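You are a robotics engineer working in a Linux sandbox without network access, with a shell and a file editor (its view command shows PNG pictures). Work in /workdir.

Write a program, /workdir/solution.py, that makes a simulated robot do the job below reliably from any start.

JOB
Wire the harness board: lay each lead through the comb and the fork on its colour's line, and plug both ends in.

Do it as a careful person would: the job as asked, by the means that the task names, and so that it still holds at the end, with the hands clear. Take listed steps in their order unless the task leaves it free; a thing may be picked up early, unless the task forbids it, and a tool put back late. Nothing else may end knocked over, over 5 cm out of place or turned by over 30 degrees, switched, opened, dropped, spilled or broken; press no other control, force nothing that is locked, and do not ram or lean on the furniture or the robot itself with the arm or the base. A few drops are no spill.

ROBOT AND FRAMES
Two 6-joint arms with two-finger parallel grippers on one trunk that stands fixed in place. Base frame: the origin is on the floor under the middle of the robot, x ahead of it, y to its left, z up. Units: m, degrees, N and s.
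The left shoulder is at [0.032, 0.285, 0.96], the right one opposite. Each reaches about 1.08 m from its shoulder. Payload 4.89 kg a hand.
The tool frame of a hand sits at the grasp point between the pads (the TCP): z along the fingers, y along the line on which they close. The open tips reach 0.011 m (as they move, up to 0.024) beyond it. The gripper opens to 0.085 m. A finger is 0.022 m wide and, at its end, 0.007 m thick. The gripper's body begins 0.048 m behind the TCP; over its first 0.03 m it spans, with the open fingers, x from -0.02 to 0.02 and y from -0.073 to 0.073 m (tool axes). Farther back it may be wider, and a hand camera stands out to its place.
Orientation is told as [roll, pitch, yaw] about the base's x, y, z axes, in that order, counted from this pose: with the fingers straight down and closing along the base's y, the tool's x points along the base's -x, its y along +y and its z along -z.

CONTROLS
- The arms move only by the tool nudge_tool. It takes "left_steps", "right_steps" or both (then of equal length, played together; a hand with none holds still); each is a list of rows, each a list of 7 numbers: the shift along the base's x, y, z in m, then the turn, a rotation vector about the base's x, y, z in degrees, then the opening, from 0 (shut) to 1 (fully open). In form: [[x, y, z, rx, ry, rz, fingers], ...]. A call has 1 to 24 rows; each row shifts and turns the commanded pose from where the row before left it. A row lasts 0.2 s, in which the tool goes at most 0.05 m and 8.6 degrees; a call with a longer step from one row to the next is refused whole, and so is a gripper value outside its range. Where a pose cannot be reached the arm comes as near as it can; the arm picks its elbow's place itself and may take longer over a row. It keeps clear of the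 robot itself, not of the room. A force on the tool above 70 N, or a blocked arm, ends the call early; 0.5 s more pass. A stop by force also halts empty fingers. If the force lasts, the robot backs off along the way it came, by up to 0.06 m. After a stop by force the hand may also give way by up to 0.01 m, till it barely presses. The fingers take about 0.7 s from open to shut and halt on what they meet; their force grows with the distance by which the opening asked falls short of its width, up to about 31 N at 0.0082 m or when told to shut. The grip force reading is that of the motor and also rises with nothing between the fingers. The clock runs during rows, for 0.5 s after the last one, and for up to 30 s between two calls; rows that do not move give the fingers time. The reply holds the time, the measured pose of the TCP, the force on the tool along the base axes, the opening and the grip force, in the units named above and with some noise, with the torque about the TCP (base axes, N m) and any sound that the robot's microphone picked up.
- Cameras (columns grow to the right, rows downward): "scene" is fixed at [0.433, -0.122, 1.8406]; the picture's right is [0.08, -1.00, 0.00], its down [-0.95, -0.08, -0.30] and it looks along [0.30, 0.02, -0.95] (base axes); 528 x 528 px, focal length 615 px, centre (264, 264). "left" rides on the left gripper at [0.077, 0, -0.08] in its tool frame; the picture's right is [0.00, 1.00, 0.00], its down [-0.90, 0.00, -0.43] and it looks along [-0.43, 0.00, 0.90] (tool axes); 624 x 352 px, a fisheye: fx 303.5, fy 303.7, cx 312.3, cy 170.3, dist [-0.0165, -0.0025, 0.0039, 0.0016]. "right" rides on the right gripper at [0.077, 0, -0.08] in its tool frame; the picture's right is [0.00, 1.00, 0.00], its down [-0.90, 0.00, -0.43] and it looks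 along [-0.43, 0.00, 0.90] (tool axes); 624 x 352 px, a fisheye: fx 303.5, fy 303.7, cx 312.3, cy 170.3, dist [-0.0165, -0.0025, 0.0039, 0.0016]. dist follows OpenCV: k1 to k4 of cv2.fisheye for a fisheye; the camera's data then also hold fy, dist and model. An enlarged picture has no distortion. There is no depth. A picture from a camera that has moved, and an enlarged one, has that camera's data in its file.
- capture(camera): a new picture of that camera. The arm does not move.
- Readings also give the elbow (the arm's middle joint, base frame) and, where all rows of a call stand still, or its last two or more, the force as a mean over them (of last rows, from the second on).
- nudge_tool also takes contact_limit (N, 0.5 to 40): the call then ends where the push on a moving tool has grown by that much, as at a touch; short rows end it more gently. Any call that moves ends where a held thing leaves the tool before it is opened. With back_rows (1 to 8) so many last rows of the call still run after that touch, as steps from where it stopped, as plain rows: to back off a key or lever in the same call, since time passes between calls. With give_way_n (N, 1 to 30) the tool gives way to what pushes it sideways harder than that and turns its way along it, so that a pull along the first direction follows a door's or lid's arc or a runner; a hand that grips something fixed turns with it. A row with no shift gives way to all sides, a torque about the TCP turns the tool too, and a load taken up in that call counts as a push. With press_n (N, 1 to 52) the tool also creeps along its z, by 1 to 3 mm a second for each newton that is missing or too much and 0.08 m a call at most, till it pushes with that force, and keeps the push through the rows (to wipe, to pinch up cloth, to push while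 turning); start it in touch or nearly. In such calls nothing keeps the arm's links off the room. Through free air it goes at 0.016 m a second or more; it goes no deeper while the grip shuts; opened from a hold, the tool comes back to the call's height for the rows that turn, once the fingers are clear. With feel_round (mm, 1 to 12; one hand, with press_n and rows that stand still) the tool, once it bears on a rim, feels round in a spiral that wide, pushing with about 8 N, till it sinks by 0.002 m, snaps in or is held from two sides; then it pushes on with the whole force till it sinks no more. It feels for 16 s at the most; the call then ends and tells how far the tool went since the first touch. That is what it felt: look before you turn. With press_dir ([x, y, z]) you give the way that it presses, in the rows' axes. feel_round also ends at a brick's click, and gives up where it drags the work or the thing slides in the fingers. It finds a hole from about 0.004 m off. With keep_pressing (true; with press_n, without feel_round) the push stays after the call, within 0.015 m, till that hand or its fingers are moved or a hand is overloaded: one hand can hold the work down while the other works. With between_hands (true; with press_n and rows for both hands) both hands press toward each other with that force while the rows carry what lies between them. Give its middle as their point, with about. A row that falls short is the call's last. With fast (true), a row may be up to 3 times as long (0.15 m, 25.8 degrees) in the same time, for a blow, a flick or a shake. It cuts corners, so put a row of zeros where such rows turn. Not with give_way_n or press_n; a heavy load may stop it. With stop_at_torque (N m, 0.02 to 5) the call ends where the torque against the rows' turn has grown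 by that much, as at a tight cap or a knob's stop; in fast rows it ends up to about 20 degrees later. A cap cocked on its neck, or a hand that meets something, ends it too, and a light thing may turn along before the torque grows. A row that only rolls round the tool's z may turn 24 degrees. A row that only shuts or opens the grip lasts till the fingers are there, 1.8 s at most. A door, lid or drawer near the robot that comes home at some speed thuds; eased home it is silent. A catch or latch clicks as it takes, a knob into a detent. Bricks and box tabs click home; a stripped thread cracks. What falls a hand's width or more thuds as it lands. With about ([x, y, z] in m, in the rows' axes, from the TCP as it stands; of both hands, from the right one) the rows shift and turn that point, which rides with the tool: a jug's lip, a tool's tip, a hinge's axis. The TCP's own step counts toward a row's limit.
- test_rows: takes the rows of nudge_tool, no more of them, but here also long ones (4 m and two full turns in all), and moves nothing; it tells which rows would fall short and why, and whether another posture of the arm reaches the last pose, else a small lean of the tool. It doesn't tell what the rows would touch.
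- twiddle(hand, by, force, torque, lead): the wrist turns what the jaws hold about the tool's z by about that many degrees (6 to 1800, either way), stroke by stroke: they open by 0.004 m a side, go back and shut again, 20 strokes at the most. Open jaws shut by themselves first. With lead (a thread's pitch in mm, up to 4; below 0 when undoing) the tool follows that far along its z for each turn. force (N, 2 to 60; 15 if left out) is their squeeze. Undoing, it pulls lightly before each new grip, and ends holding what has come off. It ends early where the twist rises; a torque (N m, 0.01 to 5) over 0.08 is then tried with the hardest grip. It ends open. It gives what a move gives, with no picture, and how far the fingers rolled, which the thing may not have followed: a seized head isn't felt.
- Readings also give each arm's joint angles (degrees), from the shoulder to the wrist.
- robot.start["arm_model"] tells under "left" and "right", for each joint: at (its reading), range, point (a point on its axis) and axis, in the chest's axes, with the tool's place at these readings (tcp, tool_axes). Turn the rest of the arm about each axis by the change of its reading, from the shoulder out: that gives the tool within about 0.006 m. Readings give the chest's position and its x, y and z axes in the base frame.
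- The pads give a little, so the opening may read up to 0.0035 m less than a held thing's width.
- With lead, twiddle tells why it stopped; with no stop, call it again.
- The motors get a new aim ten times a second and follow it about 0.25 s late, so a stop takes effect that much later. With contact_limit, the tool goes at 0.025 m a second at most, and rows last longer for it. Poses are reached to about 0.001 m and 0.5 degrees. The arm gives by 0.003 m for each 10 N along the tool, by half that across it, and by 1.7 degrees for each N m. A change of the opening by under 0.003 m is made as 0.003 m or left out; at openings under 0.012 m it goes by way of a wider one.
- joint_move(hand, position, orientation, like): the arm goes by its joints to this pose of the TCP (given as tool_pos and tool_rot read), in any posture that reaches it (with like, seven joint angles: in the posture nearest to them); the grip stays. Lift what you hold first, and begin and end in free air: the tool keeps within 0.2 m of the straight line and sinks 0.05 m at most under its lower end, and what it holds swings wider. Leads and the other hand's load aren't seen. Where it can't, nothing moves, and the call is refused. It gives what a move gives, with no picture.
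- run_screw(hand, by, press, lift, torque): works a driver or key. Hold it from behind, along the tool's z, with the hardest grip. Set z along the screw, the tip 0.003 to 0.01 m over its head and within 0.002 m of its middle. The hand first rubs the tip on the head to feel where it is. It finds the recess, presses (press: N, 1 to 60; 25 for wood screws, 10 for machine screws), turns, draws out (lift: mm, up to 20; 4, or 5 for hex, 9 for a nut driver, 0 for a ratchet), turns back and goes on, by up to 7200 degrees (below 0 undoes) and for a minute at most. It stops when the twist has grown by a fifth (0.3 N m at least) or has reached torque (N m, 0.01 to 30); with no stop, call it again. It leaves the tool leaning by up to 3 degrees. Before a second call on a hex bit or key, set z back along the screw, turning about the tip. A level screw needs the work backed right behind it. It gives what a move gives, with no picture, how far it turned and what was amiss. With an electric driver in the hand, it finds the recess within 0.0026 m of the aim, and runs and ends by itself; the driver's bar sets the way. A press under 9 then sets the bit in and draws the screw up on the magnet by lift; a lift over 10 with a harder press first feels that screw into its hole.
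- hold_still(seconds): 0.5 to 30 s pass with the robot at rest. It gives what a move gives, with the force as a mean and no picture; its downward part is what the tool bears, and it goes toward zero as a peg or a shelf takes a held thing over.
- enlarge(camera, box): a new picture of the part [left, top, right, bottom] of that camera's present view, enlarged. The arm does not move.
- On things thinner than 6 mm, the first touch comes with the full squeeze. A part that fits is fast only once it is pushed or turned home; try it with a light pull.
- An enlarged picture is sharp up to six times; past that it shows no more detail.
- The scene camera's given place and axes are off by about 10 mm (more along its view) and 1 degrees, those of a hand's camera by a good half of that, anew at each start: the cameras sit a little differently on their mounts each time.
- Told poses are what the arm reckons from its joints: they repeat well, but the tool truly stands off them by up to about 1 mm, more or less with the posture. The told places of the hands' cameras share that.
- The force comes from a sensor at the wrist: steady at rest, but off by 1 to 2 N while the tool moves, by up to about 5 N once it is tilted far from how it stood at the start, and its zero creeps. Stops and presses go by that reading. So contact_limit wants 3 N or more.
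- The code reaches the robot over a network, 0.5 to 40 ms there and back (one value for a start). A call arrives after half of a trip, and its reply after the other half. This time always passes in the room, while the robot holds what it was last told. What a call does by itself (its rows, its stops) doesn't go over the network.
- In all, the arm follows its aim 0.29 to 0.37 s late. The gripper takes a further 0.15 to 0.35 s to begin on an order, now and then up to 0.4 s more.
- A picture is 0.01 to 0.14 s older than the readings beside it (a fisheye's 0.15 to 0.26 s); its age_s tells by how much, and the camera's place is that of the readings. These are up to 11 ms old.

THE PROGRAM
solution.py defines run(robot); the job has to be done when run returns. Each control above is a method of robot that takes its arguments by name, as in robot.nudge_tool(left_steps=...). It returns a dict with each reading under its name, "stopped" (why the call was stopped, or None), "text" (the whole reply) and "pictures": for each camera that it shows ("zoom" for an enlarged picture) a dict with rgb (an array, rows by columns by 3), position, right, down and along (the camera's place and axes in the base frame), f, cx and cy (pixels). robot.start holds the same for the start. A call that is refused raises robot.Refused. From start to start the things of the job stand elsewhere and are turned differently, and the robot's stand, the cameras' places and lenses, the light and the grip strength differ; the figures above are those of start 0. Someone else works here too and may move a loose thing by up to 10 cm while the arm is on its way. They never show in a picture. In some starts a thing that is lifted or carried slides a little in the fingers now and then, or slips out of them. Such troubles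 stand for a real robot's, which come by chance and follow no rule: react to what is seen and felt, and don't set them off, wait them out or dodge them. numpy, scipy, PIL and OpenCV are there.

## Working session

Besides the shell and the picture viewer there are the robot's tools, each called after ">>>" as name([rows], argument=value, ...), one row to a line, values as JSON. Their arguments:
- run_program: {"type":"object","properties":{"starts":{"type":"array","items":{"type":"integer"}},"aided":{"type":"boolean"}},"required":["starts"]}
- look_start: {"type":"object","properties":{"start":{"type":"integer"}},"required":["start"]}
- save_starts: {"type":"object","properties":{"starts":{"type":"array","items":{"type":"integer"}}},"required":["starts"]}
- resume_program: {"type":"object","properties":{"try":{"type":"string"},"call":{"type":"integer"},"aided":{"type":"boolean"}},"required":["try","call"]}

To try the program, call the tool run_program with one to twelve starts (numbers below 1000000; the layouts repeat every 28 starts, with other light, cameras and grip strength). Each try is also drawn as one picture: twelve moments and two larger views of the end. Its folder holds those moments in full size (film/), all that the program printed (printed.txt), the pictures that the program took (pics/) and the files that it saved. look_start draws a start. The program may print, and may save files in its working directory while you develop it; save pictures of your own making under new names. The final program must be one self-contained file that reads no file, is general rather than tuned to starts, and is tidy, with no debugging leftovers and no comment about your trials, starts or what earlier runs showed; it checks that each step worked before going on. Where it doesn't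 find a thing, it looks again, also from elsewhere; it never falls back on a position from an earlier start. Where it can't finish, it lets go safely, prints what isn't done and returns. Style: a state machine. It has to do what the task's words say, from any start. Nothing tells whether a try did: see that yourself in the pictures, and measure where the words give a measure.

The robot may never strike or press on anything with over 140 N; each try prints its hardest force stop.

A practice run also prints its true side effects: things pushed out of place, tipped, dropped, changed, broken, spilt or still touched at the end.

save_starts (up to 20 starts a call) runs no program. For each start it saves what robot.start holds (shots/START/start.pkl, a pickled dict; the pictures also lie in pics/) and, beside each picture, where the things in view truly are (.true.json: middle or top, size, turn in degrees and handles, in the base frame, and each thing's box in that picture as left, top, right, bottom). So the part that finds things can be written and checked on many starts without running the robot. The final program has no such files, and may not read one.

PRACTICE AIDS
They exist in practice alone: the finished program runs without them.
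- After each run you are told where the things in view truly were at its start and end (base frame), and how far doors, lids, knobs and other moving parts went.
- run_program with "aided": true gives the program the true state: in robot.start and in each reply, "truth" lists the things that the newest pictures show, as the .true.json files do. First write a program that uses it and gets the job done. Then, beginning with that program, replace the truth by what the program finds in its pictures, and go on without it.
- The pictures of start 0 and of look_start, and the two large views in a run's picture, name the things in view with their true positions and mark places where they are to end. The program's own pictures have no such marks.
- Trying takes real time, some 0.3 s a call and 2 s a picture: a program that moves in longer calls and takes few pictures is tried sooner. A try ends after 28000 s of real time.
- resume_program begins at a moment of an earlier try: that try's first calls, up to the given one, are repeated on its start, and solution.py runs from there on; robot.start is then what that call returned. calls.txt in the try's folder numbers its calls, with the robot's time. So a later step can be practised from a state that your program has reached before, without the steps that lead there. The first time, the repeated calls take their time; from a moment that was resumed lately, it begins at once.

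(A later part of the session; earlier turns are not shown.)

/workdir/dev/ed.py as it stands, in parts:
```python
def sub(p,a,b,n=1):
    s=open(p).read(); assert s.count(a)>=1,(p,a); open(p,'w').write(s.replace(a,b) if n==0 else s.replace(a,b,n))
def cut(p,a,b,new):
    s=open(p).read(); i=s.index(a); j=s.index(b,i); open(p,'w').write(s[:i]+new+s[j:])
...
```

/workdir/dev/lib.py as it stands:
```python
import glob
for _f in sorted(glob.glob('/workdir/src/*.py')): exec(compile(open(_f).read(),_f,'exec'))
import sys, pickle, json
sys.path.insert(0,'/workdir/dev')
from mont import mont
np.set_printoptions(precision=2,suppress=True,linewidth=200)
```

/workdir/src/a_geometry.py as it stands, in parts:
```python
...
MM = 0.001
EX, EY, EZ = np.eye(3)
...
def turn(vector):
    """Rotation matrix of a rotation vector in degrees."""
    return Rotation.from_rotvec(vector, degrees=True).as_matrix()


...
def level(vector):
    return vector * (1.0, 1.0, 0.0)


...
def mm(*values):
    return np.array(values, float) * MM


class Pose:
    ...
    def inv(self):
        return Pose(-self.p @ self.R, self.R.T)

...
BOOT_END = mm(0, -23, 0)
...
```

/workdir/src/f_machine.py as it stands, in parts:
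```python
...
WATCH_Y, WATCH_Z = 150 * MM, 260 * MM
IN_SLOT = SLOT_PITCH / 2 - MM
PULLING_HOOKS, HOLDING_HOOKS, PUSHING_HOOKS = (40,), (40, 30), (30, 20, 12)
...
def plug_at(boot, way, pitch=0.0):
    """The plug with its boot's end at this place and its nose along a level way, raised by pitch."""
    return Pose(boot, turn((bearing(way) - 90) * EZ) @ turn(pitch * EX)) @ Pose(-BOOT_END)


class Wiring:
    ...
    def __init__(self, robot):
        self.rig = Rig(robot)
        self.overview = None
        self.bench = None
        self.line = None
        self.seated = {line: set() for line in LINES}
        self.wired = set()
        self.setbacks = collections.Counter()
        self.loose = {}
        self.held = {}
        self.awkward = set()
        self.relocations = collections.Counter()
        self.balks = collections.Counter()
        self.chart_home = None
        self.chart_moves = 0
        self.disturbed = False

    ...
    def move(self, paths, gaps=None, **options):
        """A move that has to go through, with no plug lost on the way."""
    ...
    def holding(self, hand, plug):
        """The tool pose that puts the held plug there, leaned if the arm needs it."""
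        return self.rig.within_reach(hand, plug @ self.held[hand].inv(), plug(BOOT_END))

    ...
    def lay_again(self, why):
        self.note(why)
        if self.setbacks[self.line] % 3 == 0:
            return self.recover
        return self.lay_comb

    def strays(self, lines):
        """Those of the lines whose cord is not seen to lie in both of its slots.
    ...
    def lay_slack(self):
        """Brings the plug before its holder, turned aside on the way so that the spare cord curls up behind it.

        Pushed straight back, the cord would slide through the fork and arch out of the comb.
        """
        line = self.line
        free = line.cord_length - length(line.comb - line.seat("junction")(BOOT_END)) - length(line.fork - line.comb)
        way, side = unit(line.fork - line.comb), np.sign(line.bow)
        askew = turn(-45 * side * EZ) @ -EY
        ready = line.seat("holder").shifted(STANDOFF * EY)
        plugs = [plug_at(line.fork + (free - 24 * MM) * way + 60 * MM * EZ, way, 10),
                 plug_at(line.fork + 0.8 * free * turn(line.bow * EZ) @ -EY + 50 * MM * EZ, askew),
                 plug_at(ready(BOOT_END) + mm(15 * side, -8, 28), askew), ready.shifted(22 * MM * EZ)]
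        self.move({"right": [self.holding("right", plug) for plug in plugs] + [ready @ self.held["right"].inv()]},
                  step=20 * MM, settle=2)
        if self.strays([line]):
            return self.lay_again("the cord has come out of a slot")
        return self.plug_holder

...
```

```bash
cd /workdir && cat > dev/e1.py <<'EOF'
exec(open('dev/ed.py').read())
sub(M,'''        Pushed straight back, the cord would slide through the fork and arch out of the comb.
        """
        line = self.line
''','''        Pushed straight back, the cord would slide through the fork and arch out of the comb.
        The plug's nose is kept raised, which bends the cord down onto the board.
        """
        line = self.line
        pitches, heights = CURLS[self.curls[line] % len(CURLS)]
        self.curls[line] += 1
''')
cut(M,'''        plugs = [plug_at(line.fork + (free - 24''','''        if self.strays([line]):
            return self.lay_again("the cord has come out of a slot")
        return self.plug_holder''','''        boots = [line.fork + (free - 24 * MM) * way, line.fork + 0.8 * free * turn(line.bow * EZ) @ -EY,
                 level(ready(BOOT_END)) + mm(15 * side, -8, 0), level(ready(BOOT_END))]
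        plugs = map(plug_at, boots + np.outer(heights, EZ), (way, askew, askew, -EY), pitches)
        self.move({"right": [self.holding("right", plug) for plug in plugs] + [ready @ self.held["right"].inv()]},
                  step=20 * MM, settle=2)
''')
sub(M,'''IN_SLOT =''','''CURLS = [((30, 40, 40, 30), mm(50, 42, 35, 32)), ((35, 35, 35, 25), mm(60, 50, 48, 42)),
         ((10, 0, 0, 0), mm(60, 50, 48, 42))]
IN_SLOT =''')
sub(M,'''        self.balks = collections.Counter()
''','''        self.balks = collections.Counter()
        self.curls = collections.Counter()
''')
EOF
cat dev/ed.py; python3 dev/e1.py; grep -n -A22 "def lay_slack" src/f_machine.py
```

```text
def sub(p,a,b,n=1):
    s=open(p).read(); assert s.count(a)>=1,(p,a); open(p,'w').write(s.replace(a,b) if n==0 else s.replace(a,b,n))
def cut(p,a,b,new):
    s=open(p).read(); i=s.index(a); j=s.index(b,i); open(p,'w').write(s[:i]+new+s[j:])
G='src/a_geometry.py'; V='src/b_vision.py'; R='src/c_rig.py'; B='src/d_bench.py'; H='src/e_handling.py'; M='src/f_machine.py'; D='dev/hook.py'
568:    def lay_slack(self):
569-        """Brings the plug before its holder, turned aside on the way so that the spare cord curls up behind it.
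570-
571-        Pushed straight back, the cord would slide through the fork and arch out of the comb.
572-        The plug's nose is kept raised, which bends the cord down onto the board.
573-        """
574-        line = self.line
575-        pitches, heights = CURLS[self.curls[line] % len(CURLS)]
576-        self.curls[line] += 1
577-        free = line.cord_length - length(line.comb - line.seat("junction")(BOOT_END)) - length(line.fork - line.comb)
578-        way, side = unit(line.fork - line.comb), np.sign(line.bow)
579-        askew = turn(-45 * side * EZ) @ -EY
580-        ready = line.seat("holder").shifted(STANDOFF * EY)
581-        boots = [line.fork + (free - 24 * MM) * way, line.fork + 0.8 * free * turn(line.bow * EZ) @ -EY,
582-                 level(ready(BOOT_END)) + mm(15 * side, -8, 0), level(ready(BOOT_END))]
583-        plugs = map(plug_at, boots + np.outer(heights, EZ), (way, askew, askew, -EY), pitches)
584-        self.move({"right": [self.holding("right", plug) for plug in plugs] + [ready @ self.held["right"].inv()]},
585-                  step=20 * MM, settle=2)
586-        if self.strays([line]):
587-            return self.lay_again("the cord has come out of a slot")
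588-        return self.plug_holder
589-
590-    def plug_holder(self):
```

```bash
cd /workdir && cat dev/s.sh; bash dev/s.sh runs/028_start5 | cut -c1-260 | tail -75
```

```text
#!/bin/bash
# compact log of runs
for d in /workdir/runs/$1/; do echo "#### $(basename $d)"; grep -v '  mv n\|solve_mounts\|best_plug_fit\|force on the tool changed' $d/out.txt | awk '/cord_offset/{printf " %s:%s", $2,$5; next} /^==/{printf "%s%s %s %s", ($4=="survey"?"\n":" | "), $2,$3,$4; if($4=="look")printf " %s",$5; next} /bench/{next} /\| snap/{next} {printf "\n%s\n",$0}' | cut -c1-900; echo; done
#### 028_start5
grep: /workdir/runs/runs/028_start5//out.txt: No such file or directory
```

```bash
cd /workdir && bash dev/s.sh 028_start5 | cut -c1-400 | tail -60; grep bench runs/028_start5/out.txt | cut -c1-250 | tail -14
```

```text
#### 028_start5
 | n0 t0 find_board | n2 t2 calibrate
n14 t16 survey | n24 t21 look green | n27 t26 grasp | n31 t34 carry | n35 t42 plug_junction | n42 t52 lay_comb n45:-3.6 n47:-2.9 | n47 t57 lay_fork n49:3.5 n51:-4.7 n53:0.7 | n53 t63 lay_slack n57:1.6 n59:1.3 n57:1.4 n59:1.5 n57:3.3 n59:3.2 n57:3.4 n59:3.3 | n59 t73 plug_holder
n66 t83 survey | n76 t86 look yellow | n79 t92 grasp | n83 t99 carry | n87 t108 plug_junction | n94 t118 lay_comb n97:-1.2 n99:0.1 | n99 t123 lay_fork n101:-2.9 n103:-2.7 | n103 t128 lay_slack n106:1.0 n108:0.6 n106:0.9 n108:0.9 n106:1.8 n108:1.7 n106:1.5 n108:1.6 | n108 t136 plug_holder
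n115 t146 survey | n125 t150 look red | n128 t155 grasp | n132 t163 carry | n136 t171 plug_junction | n143 t181 lay_comb n146:13.6 n148:0.9 n150:2.2 | n150 t188 lay_fork n152:-7.1 n154:1.6 n156:-4.3 | n156 t194 lay_slack n160:-0.7 n162:-0.6 n160:-0.5 n162:-0.7 n160:-3.8 n162:-3.8 n160:-3.8 n162:-3.8 | n162 t204 plug_holder
!! red: the plug has slid too far in the fingers
 | n163 t204 recover
n167 t210 survey | n177 t214 look red | n179 t219 grasp | n183 t226 lay_comb n188:12.3 n190:-0.0 n192:0.5 | n192 t239 lay_fork n194:0.4 n196:-0.5 | n196 t244 lay_slack n200:-1.3 n202:-1.5 n200:-1.4 n202:-1.4 n200:-3.2 n202:-3.2 n200:-3.2 n202:-3.2 | n202 t254 plug_holder
n209 t264 survey | n219 t267 look blue | n221 t273 unsnag
n228 t287 survey | n238 t290 look blue | n240 t296 unsnag
n246 t316 survey | n256 t320 look blue | n258 t325 unsnag | n258 t325 draw_out
     n269 stopped in row 4 (right hand): the held thing left the tool; the commanded pose is now the | None

!! blue: a plug has slipped out of the fingers
 | n269 t356 recover
n275 t362 survey | n285 t367 look blue | n287 t373 unsnag | n287 t373 draw_out
!! blue: something is in the fingers' way
 | n298 t402 recover
n305 t412 survey | n315 t417 restore_chart
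n321 t439 survey | n331 t442 look blue | n334 t448 relocate | n341 t461 look blue | n344 t465 grasp | n348 t472 carry | n352 t482 plug_junction
!! blue: the plug has slid too far in the fingers
 | n353 t482 recover
n361 t497 survey | n371 t501 look blue | n374 t507 grasp | n378 t514 carry | n382 t522 plug_junction
!! blue: the plug has slid too far in the fingers
 | n383 t522 recover
n391 t538 survey | n401 t541 look blue | n404 t547 grasp | n408 t554 carry | n412 t562 plug_junction
!! blue: the plug has slid too far in the fingers
 | n413 t562 recover
n421 t578 survey | n431 t582 look blue | n434 t588 grasp | n438 t596 carry | n442 t603 plug_junction
!! blue: the plug has slid too far in the fingers
 | n443 t603 recover
n451 t619 survey | n461 t623 look yellow | n465 t631 unplug
     n469  | pop
 | n469 t640 lay_comb n474:1.6 n476:0.0 | n476 t651 lay_fork n478:2.9 n480:-0.2 | n480 t655 lay_slack n483:-5.2 n485:-2.5 n483:-5.1 n485:-4.1 n483:1.4 n485:0.1 n483:-2.8 n485:-3.0 | n485 t664 plug_holder
n492 t674 survey | n515 t701 look blue | n518 t707 relocate
!! blue: a plug lies where it cannot be taken
 | n518 t707 recover
ABORT

   bench {'red': ([[163, 221, 90], [166, -268, -90]], 0.0), 'blue': ([[202, 274, 96], [250, -285, -93]], 0.0)} chart [264.5  16.  -13.2] ['blue']
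   bench {'red': ([[74, -167, -111]], 0.0), 'blue': ([[202, 274, 96], [250, -286, -93]], 0.6)} chart [264.5  16.  -13.2] ['blue']
   bench {'blue': ([[202, 274, 96], [250, -286, -93]], 0.0)} chart [264.5  16.  -13.2] ['blue']
   bench {'blue': ([[203, 262, 93], [150, -293, -111]], 0.0)} chart [228.5  -0.5 -19.6] ['blue']
   bench {'blue': ([[227, 334, 51], [171, -185, -78]], 0.0)} chart [227.5  98.  -32.7] ['blue']
   bench {'blue': ([[216, 330, 87], [152, -215, -81]], 0.0)} chart [227.   95.5 -31.9] ['blue']
   bench {'blue': ([[214, 295, 69], [168, -229, -60]], 0.0)} chart [231.   95.5 -36.6] []
   bench {'blue': ([[214, 295, 69], [168, -232, -57]], 0.0)} chart [281.    0.5  -9.4] []
   bench {'blue': ([[88, 132, 75], [-18, -399, -90]], 0.0)} chart [281.    0.5  -9.4] []
   bench {'blue': ([[84, 141, 72], [-23, -388, -93]], 0.0)} chart [281.    0.5  -9.4] []
   bench {'blue': ([[85, 144, 72], [-14, -386, -90]], 0.0)} chart [281.    0.5  -9.4] []
   bench {'blue': ([[84, 130, 75], [-19, -398, -84]], 0.6), 'yellow': ([[-26, -250, -99]], 0.6)} chart [281.    0.5  -9.4] []
   bench {} chart [281.    0.5  -9.4] []
   bench {'blue': ([[54, -17, 78], [-81, -500, -102]], 0.0)} chart [277.   -3.   -8.7] []
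```

```bash
cd /workdir && awk '/== n219/,/== n331/' runs/028_start5/out.txt | cut -c1-220
```

```text
== n219 t267 look blue
       mv n220 r [ 232.6 -287.2   79.1] err [-0.2 -0.1  0.9] F [-0.3 -0.3 -0.1] gap 24.1
     best_plug_fit n221 [ 250.6 -285.7   -4.1    0.6   -9.3  178.3] share 1.00
== n221 t273 unsnag blue
       mv n222 r [ 239.7 -289.5   38.2] err [-0.1  0.4 -0.4] F [-0.4  0.1  0.5] gap 32.0
     n223 stopped in row 6 (right hand): the force on the tool changed by as much as was asked; the  | None
       mv n223 r [ 244.4 -288.7   25.3] err [ 0.2 -0.5  4.1] F [-0.2  0.5  0.6] gap 32.0
       mv n224 r [ 243.6 -288.8   25.8] err [-0.8 -0.1  0.5] F [-0.9 -0.1  0.9] gap 26.0
       mv n225 r [ 123.7 -285.2   37. ] err [-0.3  0.5 -0.8] F [-0.1  0.1 -0.2] gap 26.0
     n226 stopped in row 6 (right hand): the force on the tool changed by as much as was asked; the  | None
       mv n226 r [ 127.7 -286.    24.4] err [-0.3 -0.3  3.6] F [-0.5 -0.4  1.3] gap 26.0
       mv n227 r [ 127.6 -286.    24.4] err [-0.1  0.  -0. ] F [-0.4 -0.4  0.2] gap 50.1
       mv n228 r [ 120.9 -285.9   84.5] err [-0.4  0.1 -0.5] F [-1.   0.3 -0.2] gap 50.1
== n228 t287 survey blue
       mv n229 l [-398.4  549.9  299.1] err [ 0.1 -0.5 -0.1] F [0.9 0.8 0.3] gap 24.1 r [-399.2 -448.9  299.7] err [0.4 0.7 0.5] F [ 0.4 -0.4  0.3] gap 24.8
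   bench {'blue': ([[203, 262, 93], [150, -293, -111]], 0.0)} chart [228.5  -0.5 -19.6] ['blue']
== n238 t290 look blue
       mv n239 r [ 149.5 -292.6   79.5] err [-0.4  0.7 -0.5] F [-0.1 -0.2  0.1] gap 24.8
     best_plug_fit n240 [ 150.3 -294.2   -4.2   -0.6   -3.4  158.2] share 0.91
== n240 t296 unsnag blue
       mv n241 r [ 148.1 -192.1   98.7] err [ 0.6 -0.6  0.1] F [-0.6 -0.1 -0.2] gap 85.2
       mv n242 r [ 183.9 -177.9   41. ] err [-1.2 -0.3 -0.3] F [-1.4  0.1 -0.8] gap 85.2
       mv n244 r [138.9 -59.4  41.8] err [-0.2 -0.1  0.5] F [-1.8 -1.2 -0.5] gap 85.2
       mv n245 r [141.1 -70.7  41.9] err [0.1 0.5 0.1] F [-1.7  0.7 -0.7] gap 85.2
       mv n246 r [101.2 -78.4 138.5] err [-0.1 -0.6 -0.5] F [-1.2  0.2 -0.7] gap 85.2
== n246 t316 survey blue
       mv n247 l [-398.4  549.8  299. ] err [ 0.1 -0.6 -0.2] F [ 0.5  0.5 -0.2] gap 24.1 r [-399.3 -449.3  299.7] err [0.3 0.3 0.5] F [ 0.2  0.2 -0.1] gap 25.2
   bench {'blue': ([[227, 334, 51], [171, -185, -78]], 0.0)} chart [227.5  98.  -32.7] ['blue']
== n256 t320 look blue
       mv n257 r [ 168.1 -186.8   80.3] err [ 0.1 -0.7  0.3] F [-0.  -0.2  0.4] gap 25.2
     best_plug_fit n258 [ 170.7 -185.4   -3.9   -0.     4.7 -167.3] share 0.92
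== n258 t325 unsnag blue
== n258 t325 draw_out blue
       mv n259 r [ 170.4 -188.9   36.6] err [-1.   0.4  1.7] F [ 0.7 -0.2  0.8] gap 25.2
       mv n260 r [ 172.3 -189.7   16.2] err [ 0.8 -0.4 -0.7] F [0.2 0.1 0.9] gap 25.2
       mv n261 r [ 172.3 -189.7   16.6] err [-0.  -0.   0.4] F [0.1 0.1 1.4] gap 18.9
       mv n262 l [ 99.  -66.9  84.2] err [ 0.1 -1.2  0.6] F [1.2 1.8 0.5] gap 85.2
       mv n263 l [139.8 -59.3  26.8] err [1.1 1.2 0.5] F [1.4 1.8 0.9] gap 85.2
       mv n264 r [ 172.  -190.    21.3] err [-0.2 -0.2 -0.3] F [ 0.3  0.7 -0.3] gap 18.9
       mv n265 r [ 171.8 -208.4   22. ] err [-0.4  1.4  0.4] F [-1.5  4.8 -0.3] gap 18.5
       mv n266 r [ 171.6 -225.5   21.5] err [-0.6  4.3 -0.1] F [-1.4  9.6  0. ] gap 17.9
       mv n267 r [ 171.4 -245.8   22.5] err [-0.8  4.   0.9] F [-1.  10.2 -0.1] gap 17.9
       mv n268 r [ 171.1 -263.3   22.2] err [-1.1  6.5  0.6] F [-1.7 14.5 -0.1] gap 17.9
     n269 stopped in row 4 (right hand): the held thing left the tool; the commanded pose is now the | None
       mv n269 r [ 172.3 -281.6   21.7] err [0.1 8.2 0.1] F [0.3 0.3 0.4] gap 0.0
!! blue: a plug has slipped out of the fingers
== n269 t356 recover blue
       mv n270 l [133.5 -59.3  36.5] err [ 0.5  0.2 -0.2] F [1.4 1.9 0. ] gap 85.2
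       mv n271 l [133.5 -59.3  36.5] err [0. 0. 0.] F [1.4 1.6 0.1] gap 85.2
       mv n272 l [118.9 -61.9  85.2] err [-0.3 -0.8  0.2] F [ 1.1  1.5 -0.6] gap 85.2
       mv n273 r [ 171.7 -281.5   34.1] err [-0.4  0.   0.6] F [0.5 0.1 0.2] gap 0.0
       mv n274 r [ 171.7 -281.5   34.2] err [-0.  -0.   0.1] F [0.5 0.2 0. ] gap 24.8
       mv n275 r [ 171.9 -281.7   84.8] err [ 0.5 -0.1 -0.2] F [ 0.1  0.3 -0.3] gap 24.8
== n275 t362 survey blue
       mv n276 l [-399.5  550.3  298.8] err [-1.  -0.1 -0.4] F [ 1.2 -0.3  0.2] gap 25.2 r [-399.8 -448.7  298.4] err [-0.2  0.9 -0.8] F [ 0.4 -0.1  0.2] gap 24.8
   bench {'blue': ([[216, 330, 87], [152, -215, -81]], 0.0)} chart [227.   95.5 -31.9] ['blue']
== n285 t367 look blue
       mv n286 r [ 151.7 -215.8   80.4] err [-0.1 -0.6  0.4] F [-0.2  0.2  0.1] gap 24.8
     best_plug_fit n287 [ 151.2 -215.4   -3.5  -19.    -0.9 -170. ] share 1.00
== n287 t373 unsnag blue
== n287 t373 draw_out blue
       mv n288 r [ 133.9 -218.5   39.8] err [ 0.4 -0.   1. ] F [-1.1  0.2 -0. ] gap 32.0
       mv n289 r [ 141.7 -217.3   23. ] err [-0.2 -0.3  0.1] F [-1.3  0.2  0.1] gap 32.0
       mv n290 r [ 141.6 -217.5   23.5] err [-0.1 -0.2  0.5] F [-1.9 -0.8  2.7] gap 26.0
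       mv n291 l [100.3 -70.1  83.3] err [-0.4 -0.2 -0.3] F [0.7 2.4 0.7] gap 85.2
       mv n292 l [141.4 -64.9  25. ] err [ 0.9 -0.6 -1.3] F [1.  1.8 1.2] gap 85.2
       mv n293 r [ 141.6 -217.2   27.5] err [ 0.   0.2 -1. ] F [-1.  -0.2 -0.9] gap 26.0
       mv n294 r [ 140.3 -232.8   27.9] err [-1.3  4.6 -0.6] F [-2.2  8.5 -1.3] gap 26.0
       mv n295 r [ 141.4 -252.1   27.5] err [-0.1  5.3 -1. ] F [-0.3 13.  -0.8] gap 26.0
       mv n296 r [ 141.3 -266.8   27.7] err [-0.3 10.6 -0.8] F [-0.8 23.1 -1.4] gap 26.0
       mv n297 r [ 140.6 -281.6   26.7] err [-1.  15.8 -1.8] F [-0.6 35.2 -2.3] gap 26.0
     n298 stopped in row 6 (right hand): the force on the tool changed by as much as was asked; the  | None
       mv n298 r [ 140.5 -274.3   23.9] err [-0.1  7.3  1.2] F [-0.9  3.5 -0.1] gap 26.0
!! blue: something is in the fingers' way
== n298 t402 recover blue
       mv n299 l [131.4 -75.   36.8] err [-0.3  0.5 -1.4] F [ 1.7 -2.6 -0.5] gap 85.2
       mv n300 l [131.4 -75.1  37.1] err [-0.  -0.1  0.3] F [ 1.7 -2.5 -0.8] gap 85.2
       mv n301 l [117.5 -76.3  84.7] err [ 0.4  0.3 -0.3] F [ 1.3 -3.1 -1.6] gap 85.2
       mv n302 r [ 149.8 -221.7   40.8] err [ 0.2 -1.4  0. ] F [-0.6 -0.5 -0.3] gap 26.0
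     n303 stopped in row 6 (right hand): the force on the tool changed by as much as was asked; the  | None
       mv n303 r [ 154.1 -220.6   26.5] err [-0.6 -0.2  2.4] F [-0.5 -0.3  0.5] gap 26.0
       mv n304 r [ 154.  -220.6   26.5] err [-0.1  0.  -0. ] F [-0.8  0.2 -0.1] gap 50.1
       mv n305 r [ 145.6 -221.1   84.3] err [-0.3 -0.8 -0.7] F [-0.5 -0.3 -0.9] gap 50.1
== n305 t412 survey blue
       mv n306 l [-398.7  550.3  298.2] err [-0.2 -0.1 -1. ] F [ 0.6 -0.   0.1] gap 25.6 r [-399.  -449.9  299.4] err [ 0.6 -0.3  0.2] F [ 0.1 -0.2 -0.4] gap 24.8
   bench {'blue': ([[214, 295, 69], [168, -229, -60]], 0.0)} chart [231.   95.5 -36.6] []
== n315 t417 restore_chart 
       mv n316 r [ 94.4 -52.8  87.6] err [-0.8  0.7  1.2] F [-1.8  0.4 -1.1] gap 85.2
       mv n317 r [134.7 -57.7  29.7] err [-0.4  0.3  0.7] F [-2.6 -0.2 -0. ] gap 85.2
       mv n319 r [ 233.6 -152.    29.2] err [-0.3 -0.5  0.2] F [-2.7  0.   0.8] gap 85.2
       mv n320 r [ 236.9 -163.4   28.8] err [-0.1  0.1 -0.3] F [-2.1  1.  -0.1] gap 85.2
       mv n321 r [ 198.5 -175.2  126.1] err [0.2 0.2 0.2] F [-1.6 -0.1 -1.3] gap 85.2
== n321 t439 survey 
       mv n322 l [-398.6  550.5  298.5] err [-0.1  0.1 -0.7] F [ 0.4  0.4 -0.1] gap 25.6 r [-399.9 -448.7  298.3] err [-0.3  0.9 -0.9] F [ 0.1  0.2 -0.5] gap 24.8
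   bench {'blue': ([[214, 295, 69], [168, -232, -57]], 0.0)} chart [281.    0.5  -9.4] []
== n331 t442 look blue
```

```bash
cd /workdir && bash dev/s.sh 028_start3 | cut -c1-400 | tail -60; grep bench runs/028_start3/out.txt | cut -c1-250 | tail -18
```

```text
#### 028_start3
 | n0 t0 find_board | n2 t3 calibrate
n14 t16 survey | n24 t20 look green | n27 t26 relocate | n34 t39 look green | n37 t42 grasp | n41 t50 carry | n45 t58 plug_junction | n52 t67 lay_comb n55:-3.0 n57:-2.6 | n57 t72 lay_fork n59:3.5 n61:-3.8 n63:1.4 | n63 t78 lay_slack n67:1.7 n69:1.4 n67:1.5 n69:1.5 n67:3.1 n69:3.3 n67:2.8 n69:2.9 | n69 t87 plug_holder
n76 t96 survey | n86 t100 look yellow | n89 t105 relocate | n96 t119 look yellow
n98 t122 survey | n108 t126 look yellow | n111 t132 grasp | n115 t139 carry | n119 t147 plug_junction | n126 t156 lay_comb n129:0.3 n131:-0.1 | n131 t162 lay_fork n133:-3.3 n135:-0.9 | n135 t166 lay_slack n138:2.0 n140:1.3 n138:1.8 n140:1.7 n138:3.3 n140:3.0 n138:2.6 n140:3.0 | n140 t174 plug_holder
n147 t184 survey | n157 t187 look blue | n160 t193 relocate
     n164 stopped in row 6 (right hand): the held thing left the tool; the commanded pose is now the | None

!! blue: a plug has slipped out of the fingers
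 | n164 t202 recover
n170 t208 survey | n180 t212 look blue | n183 t217 relocate | n190 t231 look blue
n192 t234 survey | n202 t238 look blue | n205 t244 grasp | n209 t251 carry
     n213  | thud
 | n213 t259 plug_junction | n220 t268 lay_comb n223:3.9 n225:2.1 | n225 t274 lay_fork n227:-3.1 n229:-1.3 | n229 t278 lay_slack n232:3.1 n234:-0.2 n232:2.8 n234:0.2 n232:0.9 n234:1.5 n232:-0.5 n234:-1.0 | n234 t286 plug_holder
n241 t296 survey | n251 t300 look red | n253 t305 unsnag
n260 t319 survey | n270 t323 look red | n272 t328 unsnag
n278 t348 survey | n288 t353 look red | n290 t358 unsnag | n290 t358 draw_out
     n301 stopped in row 6 (left hand): the held thing left the tool; the commanded pose is now the  | None

!! red: a plug has slipped out of the fingers
 | n301 t387 recover
n307 t393 survey | n317 t397 look red | n319 t403 unsnag | n319 t403 draw_out
     n331 stopped in row 6 (left hand): the held thing left the tool; the commanded pose is now the  | None

!! red: a plug has slipped out of the fingers
 | n331 t434 recover
n337 t440 survey | n347 t444 look red | n349 t450 unsnag | n349 t450 draw_out
n367 t491 survey | n377 t495 look red | n379 t501 unsnag
!! red: the chart does not come within reach
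 | n379 t501 recover
n382 t504 survey | n392 t507 look red | n394 t513 unsnag
!! red: the chart does not come within reach
 | n394 t513 recover
n397 t516 survey | n407 t519 look red | n409 t524 unsnag
!! red: the chart does not come within reach
 | n409 t524 recover
n412 t527 survey | n422 t531 look red | n424 t536 unsnag
!! red: the chart does not come within reach
 | n424 t536 recover
n427 t539 survey | n437 t543 look red | n439 t548 unsnag
!! red: the chart does not come within reach
 | n439 t548 recover
ABORT

   bench {'red': ([[255, 290, 81], [152, -178, -84]], 0.0), 'blue': ([[181, 267, 84], [189, -289, -108]], 1.0), 'yellow': ([[125, 253, 90], [145, -312, -87]], 0.0), 'green': ([[-105, 177, 90], [-115, -314, -90]], 0.0)} chart [227.5   9.5   1.2] ['red
   bench {'red': ([[255, 290, 81], [152, -178, -84]], 0.0), 'blue': ([[181, 267, 84], [189, -289, -108]], 1.0), 'yellow': ([[125, 253, 93], [145, -312, -87]], 0.0)} chart [227.5   9.5   1.2] ['red']
   bench {'red': ([[255, 290, 81], [151, -180, -90]], 0.6), 'blue': ([[181, 267, 84], [189, -289, -108]], 1.6), 'yellow': ([[81, 216, 93], [146, -340, -87]], 0.0)} chart [227.5   9.5   1.2] ['red']
   bench {'red': ([[255, 290, 81], [151, -179, -87]], 0.0), 'blue': ([[181, 267, 81], [189, -289, -108]], 1.0)} chart [227.5   9.5   1.2] ['red']
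   bench {'red': ([[255, 290, 81], [151, -179, -87]], 0.0), 'blue': ([[181, 269, 81], [139, -287, -114]], 1.0)} chart [227.5   9.5   1.2] ['red']
   bench {'red': ([[255, 290, 81], [150, -184, -96]], 0.0), 'blue': ([[74, 221, 111], [137, -304, -114]], 1.0)} chart [227.5   9.5   1.2] ['red']
   bench {'red': ([[255, 290, 81], [-24, -52, -159]], 0.0)} chart [227.5   9.5   1.2] ['red']
   bench {'red': ([[135, 292, 99], [-31, -54, -168]], 0.0)} chart [196.   16.5  16.1] ['red']
   bench {'red': ([[125, 154, 96], [-31, -54, -168]], 0.0)} chart [ 227.5 -109.5   32.7] ['red']
   bench {'red': ([[125, 174, 99], [-29, -53, -159]], 0.0)} chart [ 227.5 -107.5   32.4] ['red']
   bench {'red': ([[118, 211, 108], [-31, -52, -162]], 0.0)} chart [220.  -51.5  32. ] ['red']
   bench {'red': ([[118, 349, 111], [-24, -49, -147]], 0.0)} chart [202.5  25.5  18.1] ['red']
   bench {'red': ([[118, 349, 111], [-24, -49, -147]], 0.0)} chart [202.5  25.5  18.1] ['red']
   bench {'red': ([[118, 349, 111], [-24, -49, -147]], 0.0)} chart [202.5  25.5  18.1] ['red']
   bench {'red': ([[118, 349, 111], [-24, -49, -147]], 0.0)} chart [202.5  25.5  18.1] ['red']
   bench {'red': ([[118, 349, 111], [-24, -49, -147]], 0.0)} chart [202.5  25.5  18.1] ['red']
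```

```bash
cd /workdir && cat dev/b.py; python3 dev/b.py 028_start5 3 1800 209 228 246 275 305 321; ls runs/028_start5 runs/028_start5/film
```

```text
"""b.py RUNDIR COLS WIDTH n n n (n = survey call number) -> plans"""
import sys; sys.path.insert(0,'/workdir/dev')
from lib import *
d='/workdir/runs/'+sys.argv[1]; ims=[]
for n in map(int,sys.argv[4:]):
    vs=[]
    for k in range(n+2,n+11):
        try: name,(pic,cam,f),tools=pickle.load(open(f'{d}/log/v{k:03d}.pkl','rb'))
        except Exception: break
        vs.append(View(pic,Pose.of(cam),f))
    plan=Plan(vs,mm(-200,-520),mm(330,520),.007)
    for v in vs: v.hidden=lambda v=v: np.zeros(v.rgb.shape[:2],np.uint8)
    plan=Plan(vs,mm(-200,-520),mm(330,520),.007)
    im=plan.rgb[::-1,::-1,::-1].copy(); cv2.putText(im,str(n),(4,40),0,1.4,(255,0,255),3); ims.append(im)
cv2.imwrite('/workdir/view/a.png',mont(ims,int(sys.argv[2]),int(sys.argv[3]) or None))
runs/028_start5:
calls.txt
film
film.png
log
out.txt
pics
printed.txt
solution.py

runs/028_start5/film:
00_0s.png
01_26s.png
02_61s.png
03_86s.png
04_113s.png
05_168s.png
06_210s.png
07_296s.png
08_373s.png
09_465s.png
10_642s.png
11_707s.png
```

View /workdir/view/a.png

```text
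read_image /workdir/view/a.png failed: ret.returncode=1, ret.stderr=b'convert: the picture is 5400x1834 pixels; each side may be at most 4096\n'
```

```bash
cd /workdir && python3 dev/b.py 028_start5 2 900 209 228 246 275 305 321
```

```text
(no output)
```

View /workdir/view/a.png

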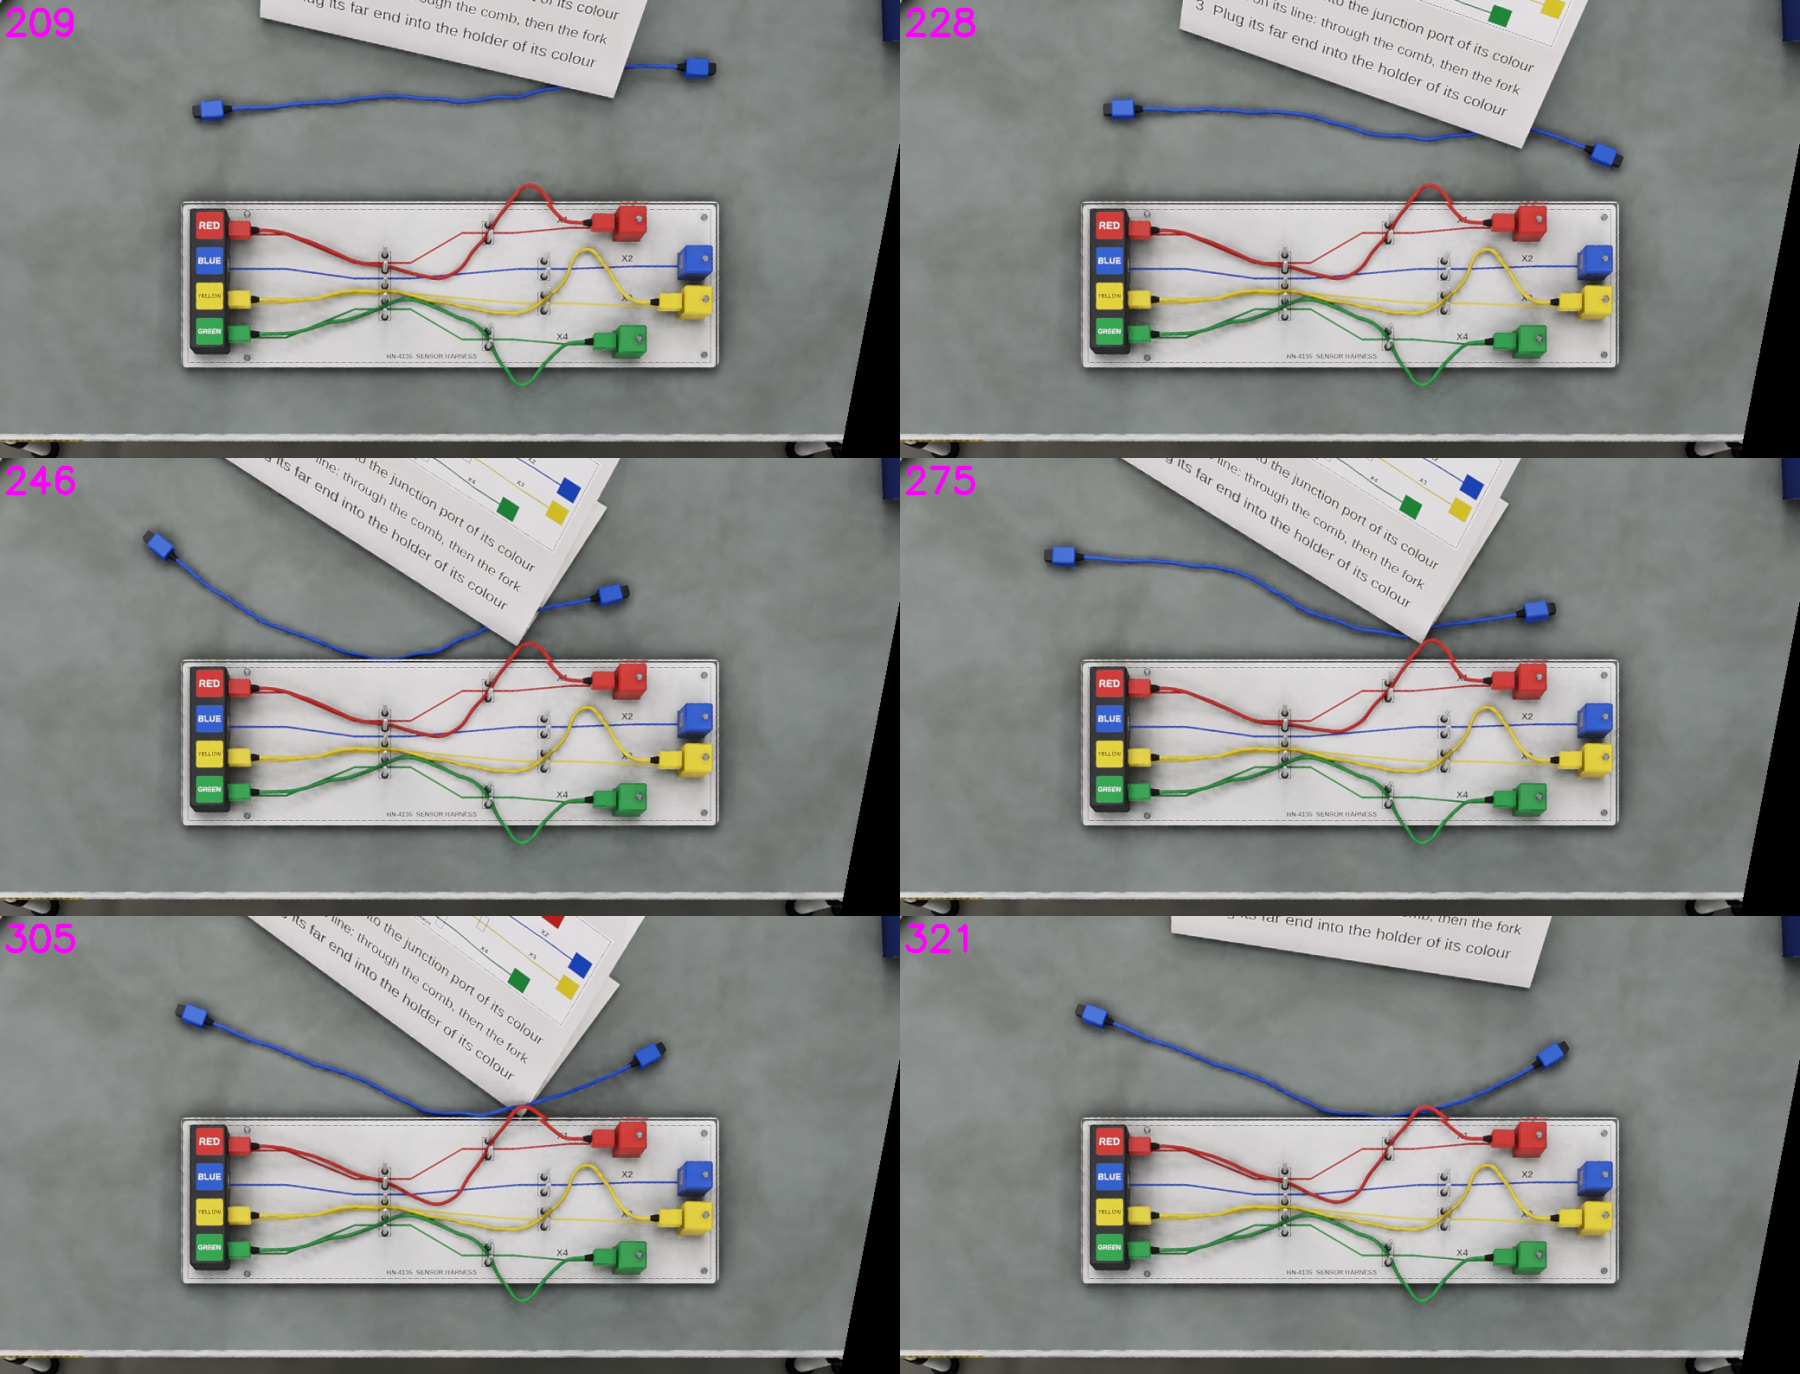

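```bash
cd /workdir && python3 dev/b.py 028_start3 2 900 241 260 278 307 337 367;  awk '/== n290 t358 unsnag/,/== n382/' runs/028_start3/out.txt | cut -c1-200
```

```text
== n290 t358 unsnag red
== n290 t358 draw_out red
       mv n292 l [125.4 172.8  29.9] err [1.  0.3 1.9] F [0.  0.5 0.7] gap 25.3
     n293 stopped in row 7 (left hand): the force on the tool changed by as much as was asked; the c | None
       mv n293 l [124.4 164.6  13.9] err [-0.4  0.5  1.7] F [0.1 0.8 0.8] gap 25.3
       mv n294 l [124.5 164.7  14.1] err [0.1 0.1 0.2] F [0.4 1.3 0.9] gap 17.9
       mv n295 r [104.8  59.3 100. ] err [-0.5  1.1  1.4] F [ 1.1 -0.  -0.4] gap 85.1
       mv n296 r [145.7  51.8  41.9] err [ 0.6 -1.3  0.7] F [ 0.9  0.3 -0.6] gap 85.1
       mv n297 l [124.6 164.8  18.1] err [ 0.1 -0.4 -1. ] F [ 0.7  0.5 -0.5] gap 17.9
       mv n298 l [124.1 181.2  19.6] err [-0.5 -4.   0.5] F [ 2.2 -9.9 -0.2] gap 17.9
       mv n299 l [123.9 196.4  19.3] err [-0.7 -8.8  0.2] F [  3.7 -18.8  -0.7] gap 17.9
       mv n300 l [124.4 215.9  19.9] err [-0.2 -9.3  0.8] F [  5.2 -20.7   0.2] gap 17.9
     n301 stopped in row 6 (left hand): the held thing left the tool; the commanded pose is now the  | None
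       mv n301 l [124.1 245.   20. ] err [-0.4 -0.2  0.9] F [ 0.1  0.6 -0. ] gap 0.0
!! red: a plug has slipped out of the fingers
== n301 t387 recover red
       mv n302 l [124.4 250.9  30.4] err [ 0.6  0.3 -0.2] F [-0.2  0.7 -0.2] gap 0.0
       mv n303 l [124.4 250.9  30.4] err [0. 0. 0.] F [-0.1  0.8 -0.1] gap 24.8
       mv n304 l [123.2 262.5  84.6] err [-0.7 -0.1 -0.4] F [ 0.   1.  -0.9] gap 24.8
       mv n305 r [138.9  52.3  51.7] err [-0.1  0.2  0.3] F [ 1.4  0.5 -0.8] gap 85.1
       mv n306 r [139.   52.2  52.2] err [ 0.1 -0.1  0.5] F [ 1.4  0.1 -0.9] gap 85.1
       mv n307 r [124.7  54.   84.1] err [ 0.   0.  -0.9] F [ 1.6  0.6 -0.9] gap 85.1
== n307 t393 survey red
       mv n308 l [-446.6  550.3  297.8] err [ 0.6  0.1 -0.1] F [ 0.1  0.2 -0.4] gap 24.8 r [-448.3 -449.2  298.5] err [-0.5  0.6  0.6] F [ 0.7 -0.3  0.7] gap 24.8
   bench {'red': ([[125, 174, 99], [-29, -53, -159]], 0.0)} chart [ 227.5 -107.5   32.4] ['red']
== n317 t397 look red
       mv n318 l [116.6 177.6  80.4] err [-0.1  0.9  0.9] F [ 0.   0.3 -0.1] gap 24.8
     best_plug_fit n319 [125.9 170.7  -4.1  -1.9   1.1   7.5] share 1.00
== n319 t403 unsnag red
== n319 t403 draw_out red
       mv n321 l [124.  184.7  33.9] err [-0.9  0.1  1.9] F [-0.1  0.8 -0.2] gap 24.8
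       mv n322 l [125.2 178.9  14.1] err [-0.2  0.8 -1.1] F [0.4 0.4 0.8] gap 24.8
       mv n323 l [125.3 178.9  14.9] err [ 0.1 -0.   0.8] F [0.1 0.5 0.8] gap 17.9
       mv n324 r [106.7  60.3  99. ] err [ 0.7 -0.4  0.4] F [ 0.8  0.7 -0.9] gap 85.1
       mv n325 r [145.3  55.3  41.2] err [-0.5 -0.2 -0. ] F [ 1.1 -0.4  0.1] gap 85.1
       mv n326 l [125.3 178.5  19.3] err [ 0.1 -0.2 -0.7] F [-0.2  0.8 -0.2] gap 17.9
       mv n327 l [125.5 195.   19.7] err [ 0.3 -3.7 -0.3] F [ 1.6 -8.5 -0.3] gap 17.9
       mv n328 l [124.7 211.5  19.5] err [-0.5 -7.2 -0.5] F [  3.5 -16.   -0.6] gap 17.9
       mv n329 l [125.2 232.3  20.5] err [ 0.  -6.4  0.5] F [  2.8 -12.9  -0.1] gap 17.9
       mv n330 l [125.8 247.2  20.5] err [  0.6 -11.5   0.5] F [  5.  -25.1  -0.1] gap 17.9
     n331 stopped in row 6 (left hand): the held thing left the tool; the commanded pose is now the  | None
       mv n331 l [125.3 277.3  20.7] err [ 0.2 -1.4  0.7] F [-0.2  0.2  0.1] gap 0.0
!! red: a plug has slipped out of the fingers
== n331 t434 recover red
       mv n332 l [124.8 282.   31.9] err [-0.2  0.4  0. ] F [ 0.1  0.4 -0.4] gap 0.0
       mv n333 l [124.8 282.1  32.1] err [0.  0.1 0.2] F [-0.2  0.5 -0.2] gap 24.8
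       mv n334 l [124.  291.1  84.1] err [-0.2  0.  -0.9] F [ 0.1  1.3 -0.2] gap 24.8
       mv n335 r [138.9  56.1  51.6] err [0.2 0.  0.9] F [ 0.8  0.6 -1.1] gap 85.1
       mv n336 r [138.9  56.1  51.5] err [ 0.  -0.  -0.1] F [ 1.   0.1 -1.2] gap 85.1
       mv n337 r [124.5  58.1  84.7] err [-0.2  0.2 -0.3] F [ 1.2 -0.1 -1.5] gap 85.1
== n337 t440 survey red
       mv n338 l [-447.3  548.6  297.4] err [-0.1 -1.6 -0.5] F [-0.3  0.1 -0.5] gap 24.8 r [-448.  -449.1  297.4] err [-0.2  0.7 -0.5] F [ 0.8 -0.3 -0.1] gap 25.3
   bench {'red': ([[118, 211, 108], [-31, -52, -162]], 0.0)} chart [220.  -51.5  32. ] ['red']
== n347 t444 look red
       mv n348 l [112.5 214.4  80.5] err [0.3 1.3 0.7] F [-0.2 -0.4 -0.3] gap 24.8
     best_plug_fit n349 [119.3 208.3  -2.7  -2.9  -1.2  16.2] share 0.92
== n349 t450 unsnag red
== n349 t450 draw_out red
       mv n351 l [113.9 219.3  35.9] err [-1.6 -0.4  1.1] F [0.1 1.1 0.3] gap 24.8
       mv n352 l [119.1 211.8  18.5] err [ 1.   0.2 -0.4] F [-0.8  1.   0.2] gap 24.8
       mv n353 l [119.  211.9  18.6] err [-0.1  0.1  0.1] F [-0.9  1.1  0.7] gap 17.9
       mv n354 r [ 92.6 119.8  92.2] err [ 0.2  1.1 -0.1] F [ 1.2 -0.3 -1. ] gap 85.1
       mv n355 r [140.8 111.7  41.4] err [-0.6 -0.1 -1.4] F [ 0.8 -0.  -1.1] gap 85.1
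       mv n356 l [119.  211.6  23.8] err [ 0.1 -0.1  0. ] F [-0.1  1.   0.1] gap 17.9
       mv n357 l [118.3 231.5  23.4] err [-0.6 -0.2 -0.4] F [0.  0.2 0.5] gap 17.9
       mv n358 l [119.  251.5  25.2] err [ 0.1 -0.2  1.4] F [-0.6 -0.4  3.6] gap 17.9
       mv n359 l [118.3 270.2  25.3] err [-0.6 -1.5  1.5] F [ 0.5 -2.5  5. ] gap 17.9
       mv n360 l [118.8 290.9  23.1] err [-0.  -0.8 -0.7] F [-0.2  1.   0.8] gap 17.9
       mv n361 l [119.  310.8  23.1] err [ 0.2 -0.9 -0.7] F [-0.2 -0.2  0.5] gap 17.9
       mv n362 l [118.6 330.5  23.5] err [-0.3 -1.2 -0.3] F [ 0.1 -0.2 -0.2] gap 17.9
       mv n363 l [118.9 350.   23.7] err [-0.  -1.7 -0.1] F [ 0.2 -0.1 -0.3] gap 17.9
       mv n364 l [118.3 349.2  19.3] err [-0.6 -0.8 -0.4] F [0.  1.3 0.4] gap 17.9
       mv n365 l [118.3 349.2  19.3] err [0. 0. 0.] F [0.1 1.1 0.5] gap 25.9
       mv n366 l [114.8 360.   84.7] err [ 0.1 -0.4 -0.3] F [ 0.2  1.3 -0.1] gap 25.9
       mv n367 r [ 91.9 119.1 131.4] err [-0.3  0.1  0.7] F [ 1.7  0.3 -1.6] gap 85.1
== n367 t491 survey red
       mv n368 l [-446.9  550.1  297.9] err [ 0.3 -0.1  0. ] F [ 0.  -0.  -0.2] gap 25.9 r [-448.  -450.1  298. ] err [-0.2 -0.3  0.1] F [ 0.4 -0.  -0.9] gap 25.6
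   bench {'red': ([[118, 349, 111], [-24, -49, -147]], 0.0)} chart [202.5  25.5  18.1] ['red']
== n377 t495 look red
       mv n378 l [118.6 348.3  78.9] err [ 0.6 -0.3 -1.1] F [-0.3  0.3 -0.1] gap 25.9
     best_plug_fit n379 [119.6 346.3  -3.8  -0.9   0.3  18.6] share 0.92
== n379 t501 unsnag red
!! red: the chart does not come within reach
== n379 t501 recover red
       mv n380 l [118.5 348.3  91.4] err [-0.2  0.   0.5] F [ 0.1 -0.4  0.4] gap 25.9
       mv n381 l [118.5 348.3  91.4] err [0. 0. 0.] F [-0.  -0.3  0.1] gap 25.9
       mv n382 l [118.7 348.5 116.8] err [0.  0.2 0.4] F [-0.1 -0.5  0.1] gap 25.9
== n382 t504 survey red
```

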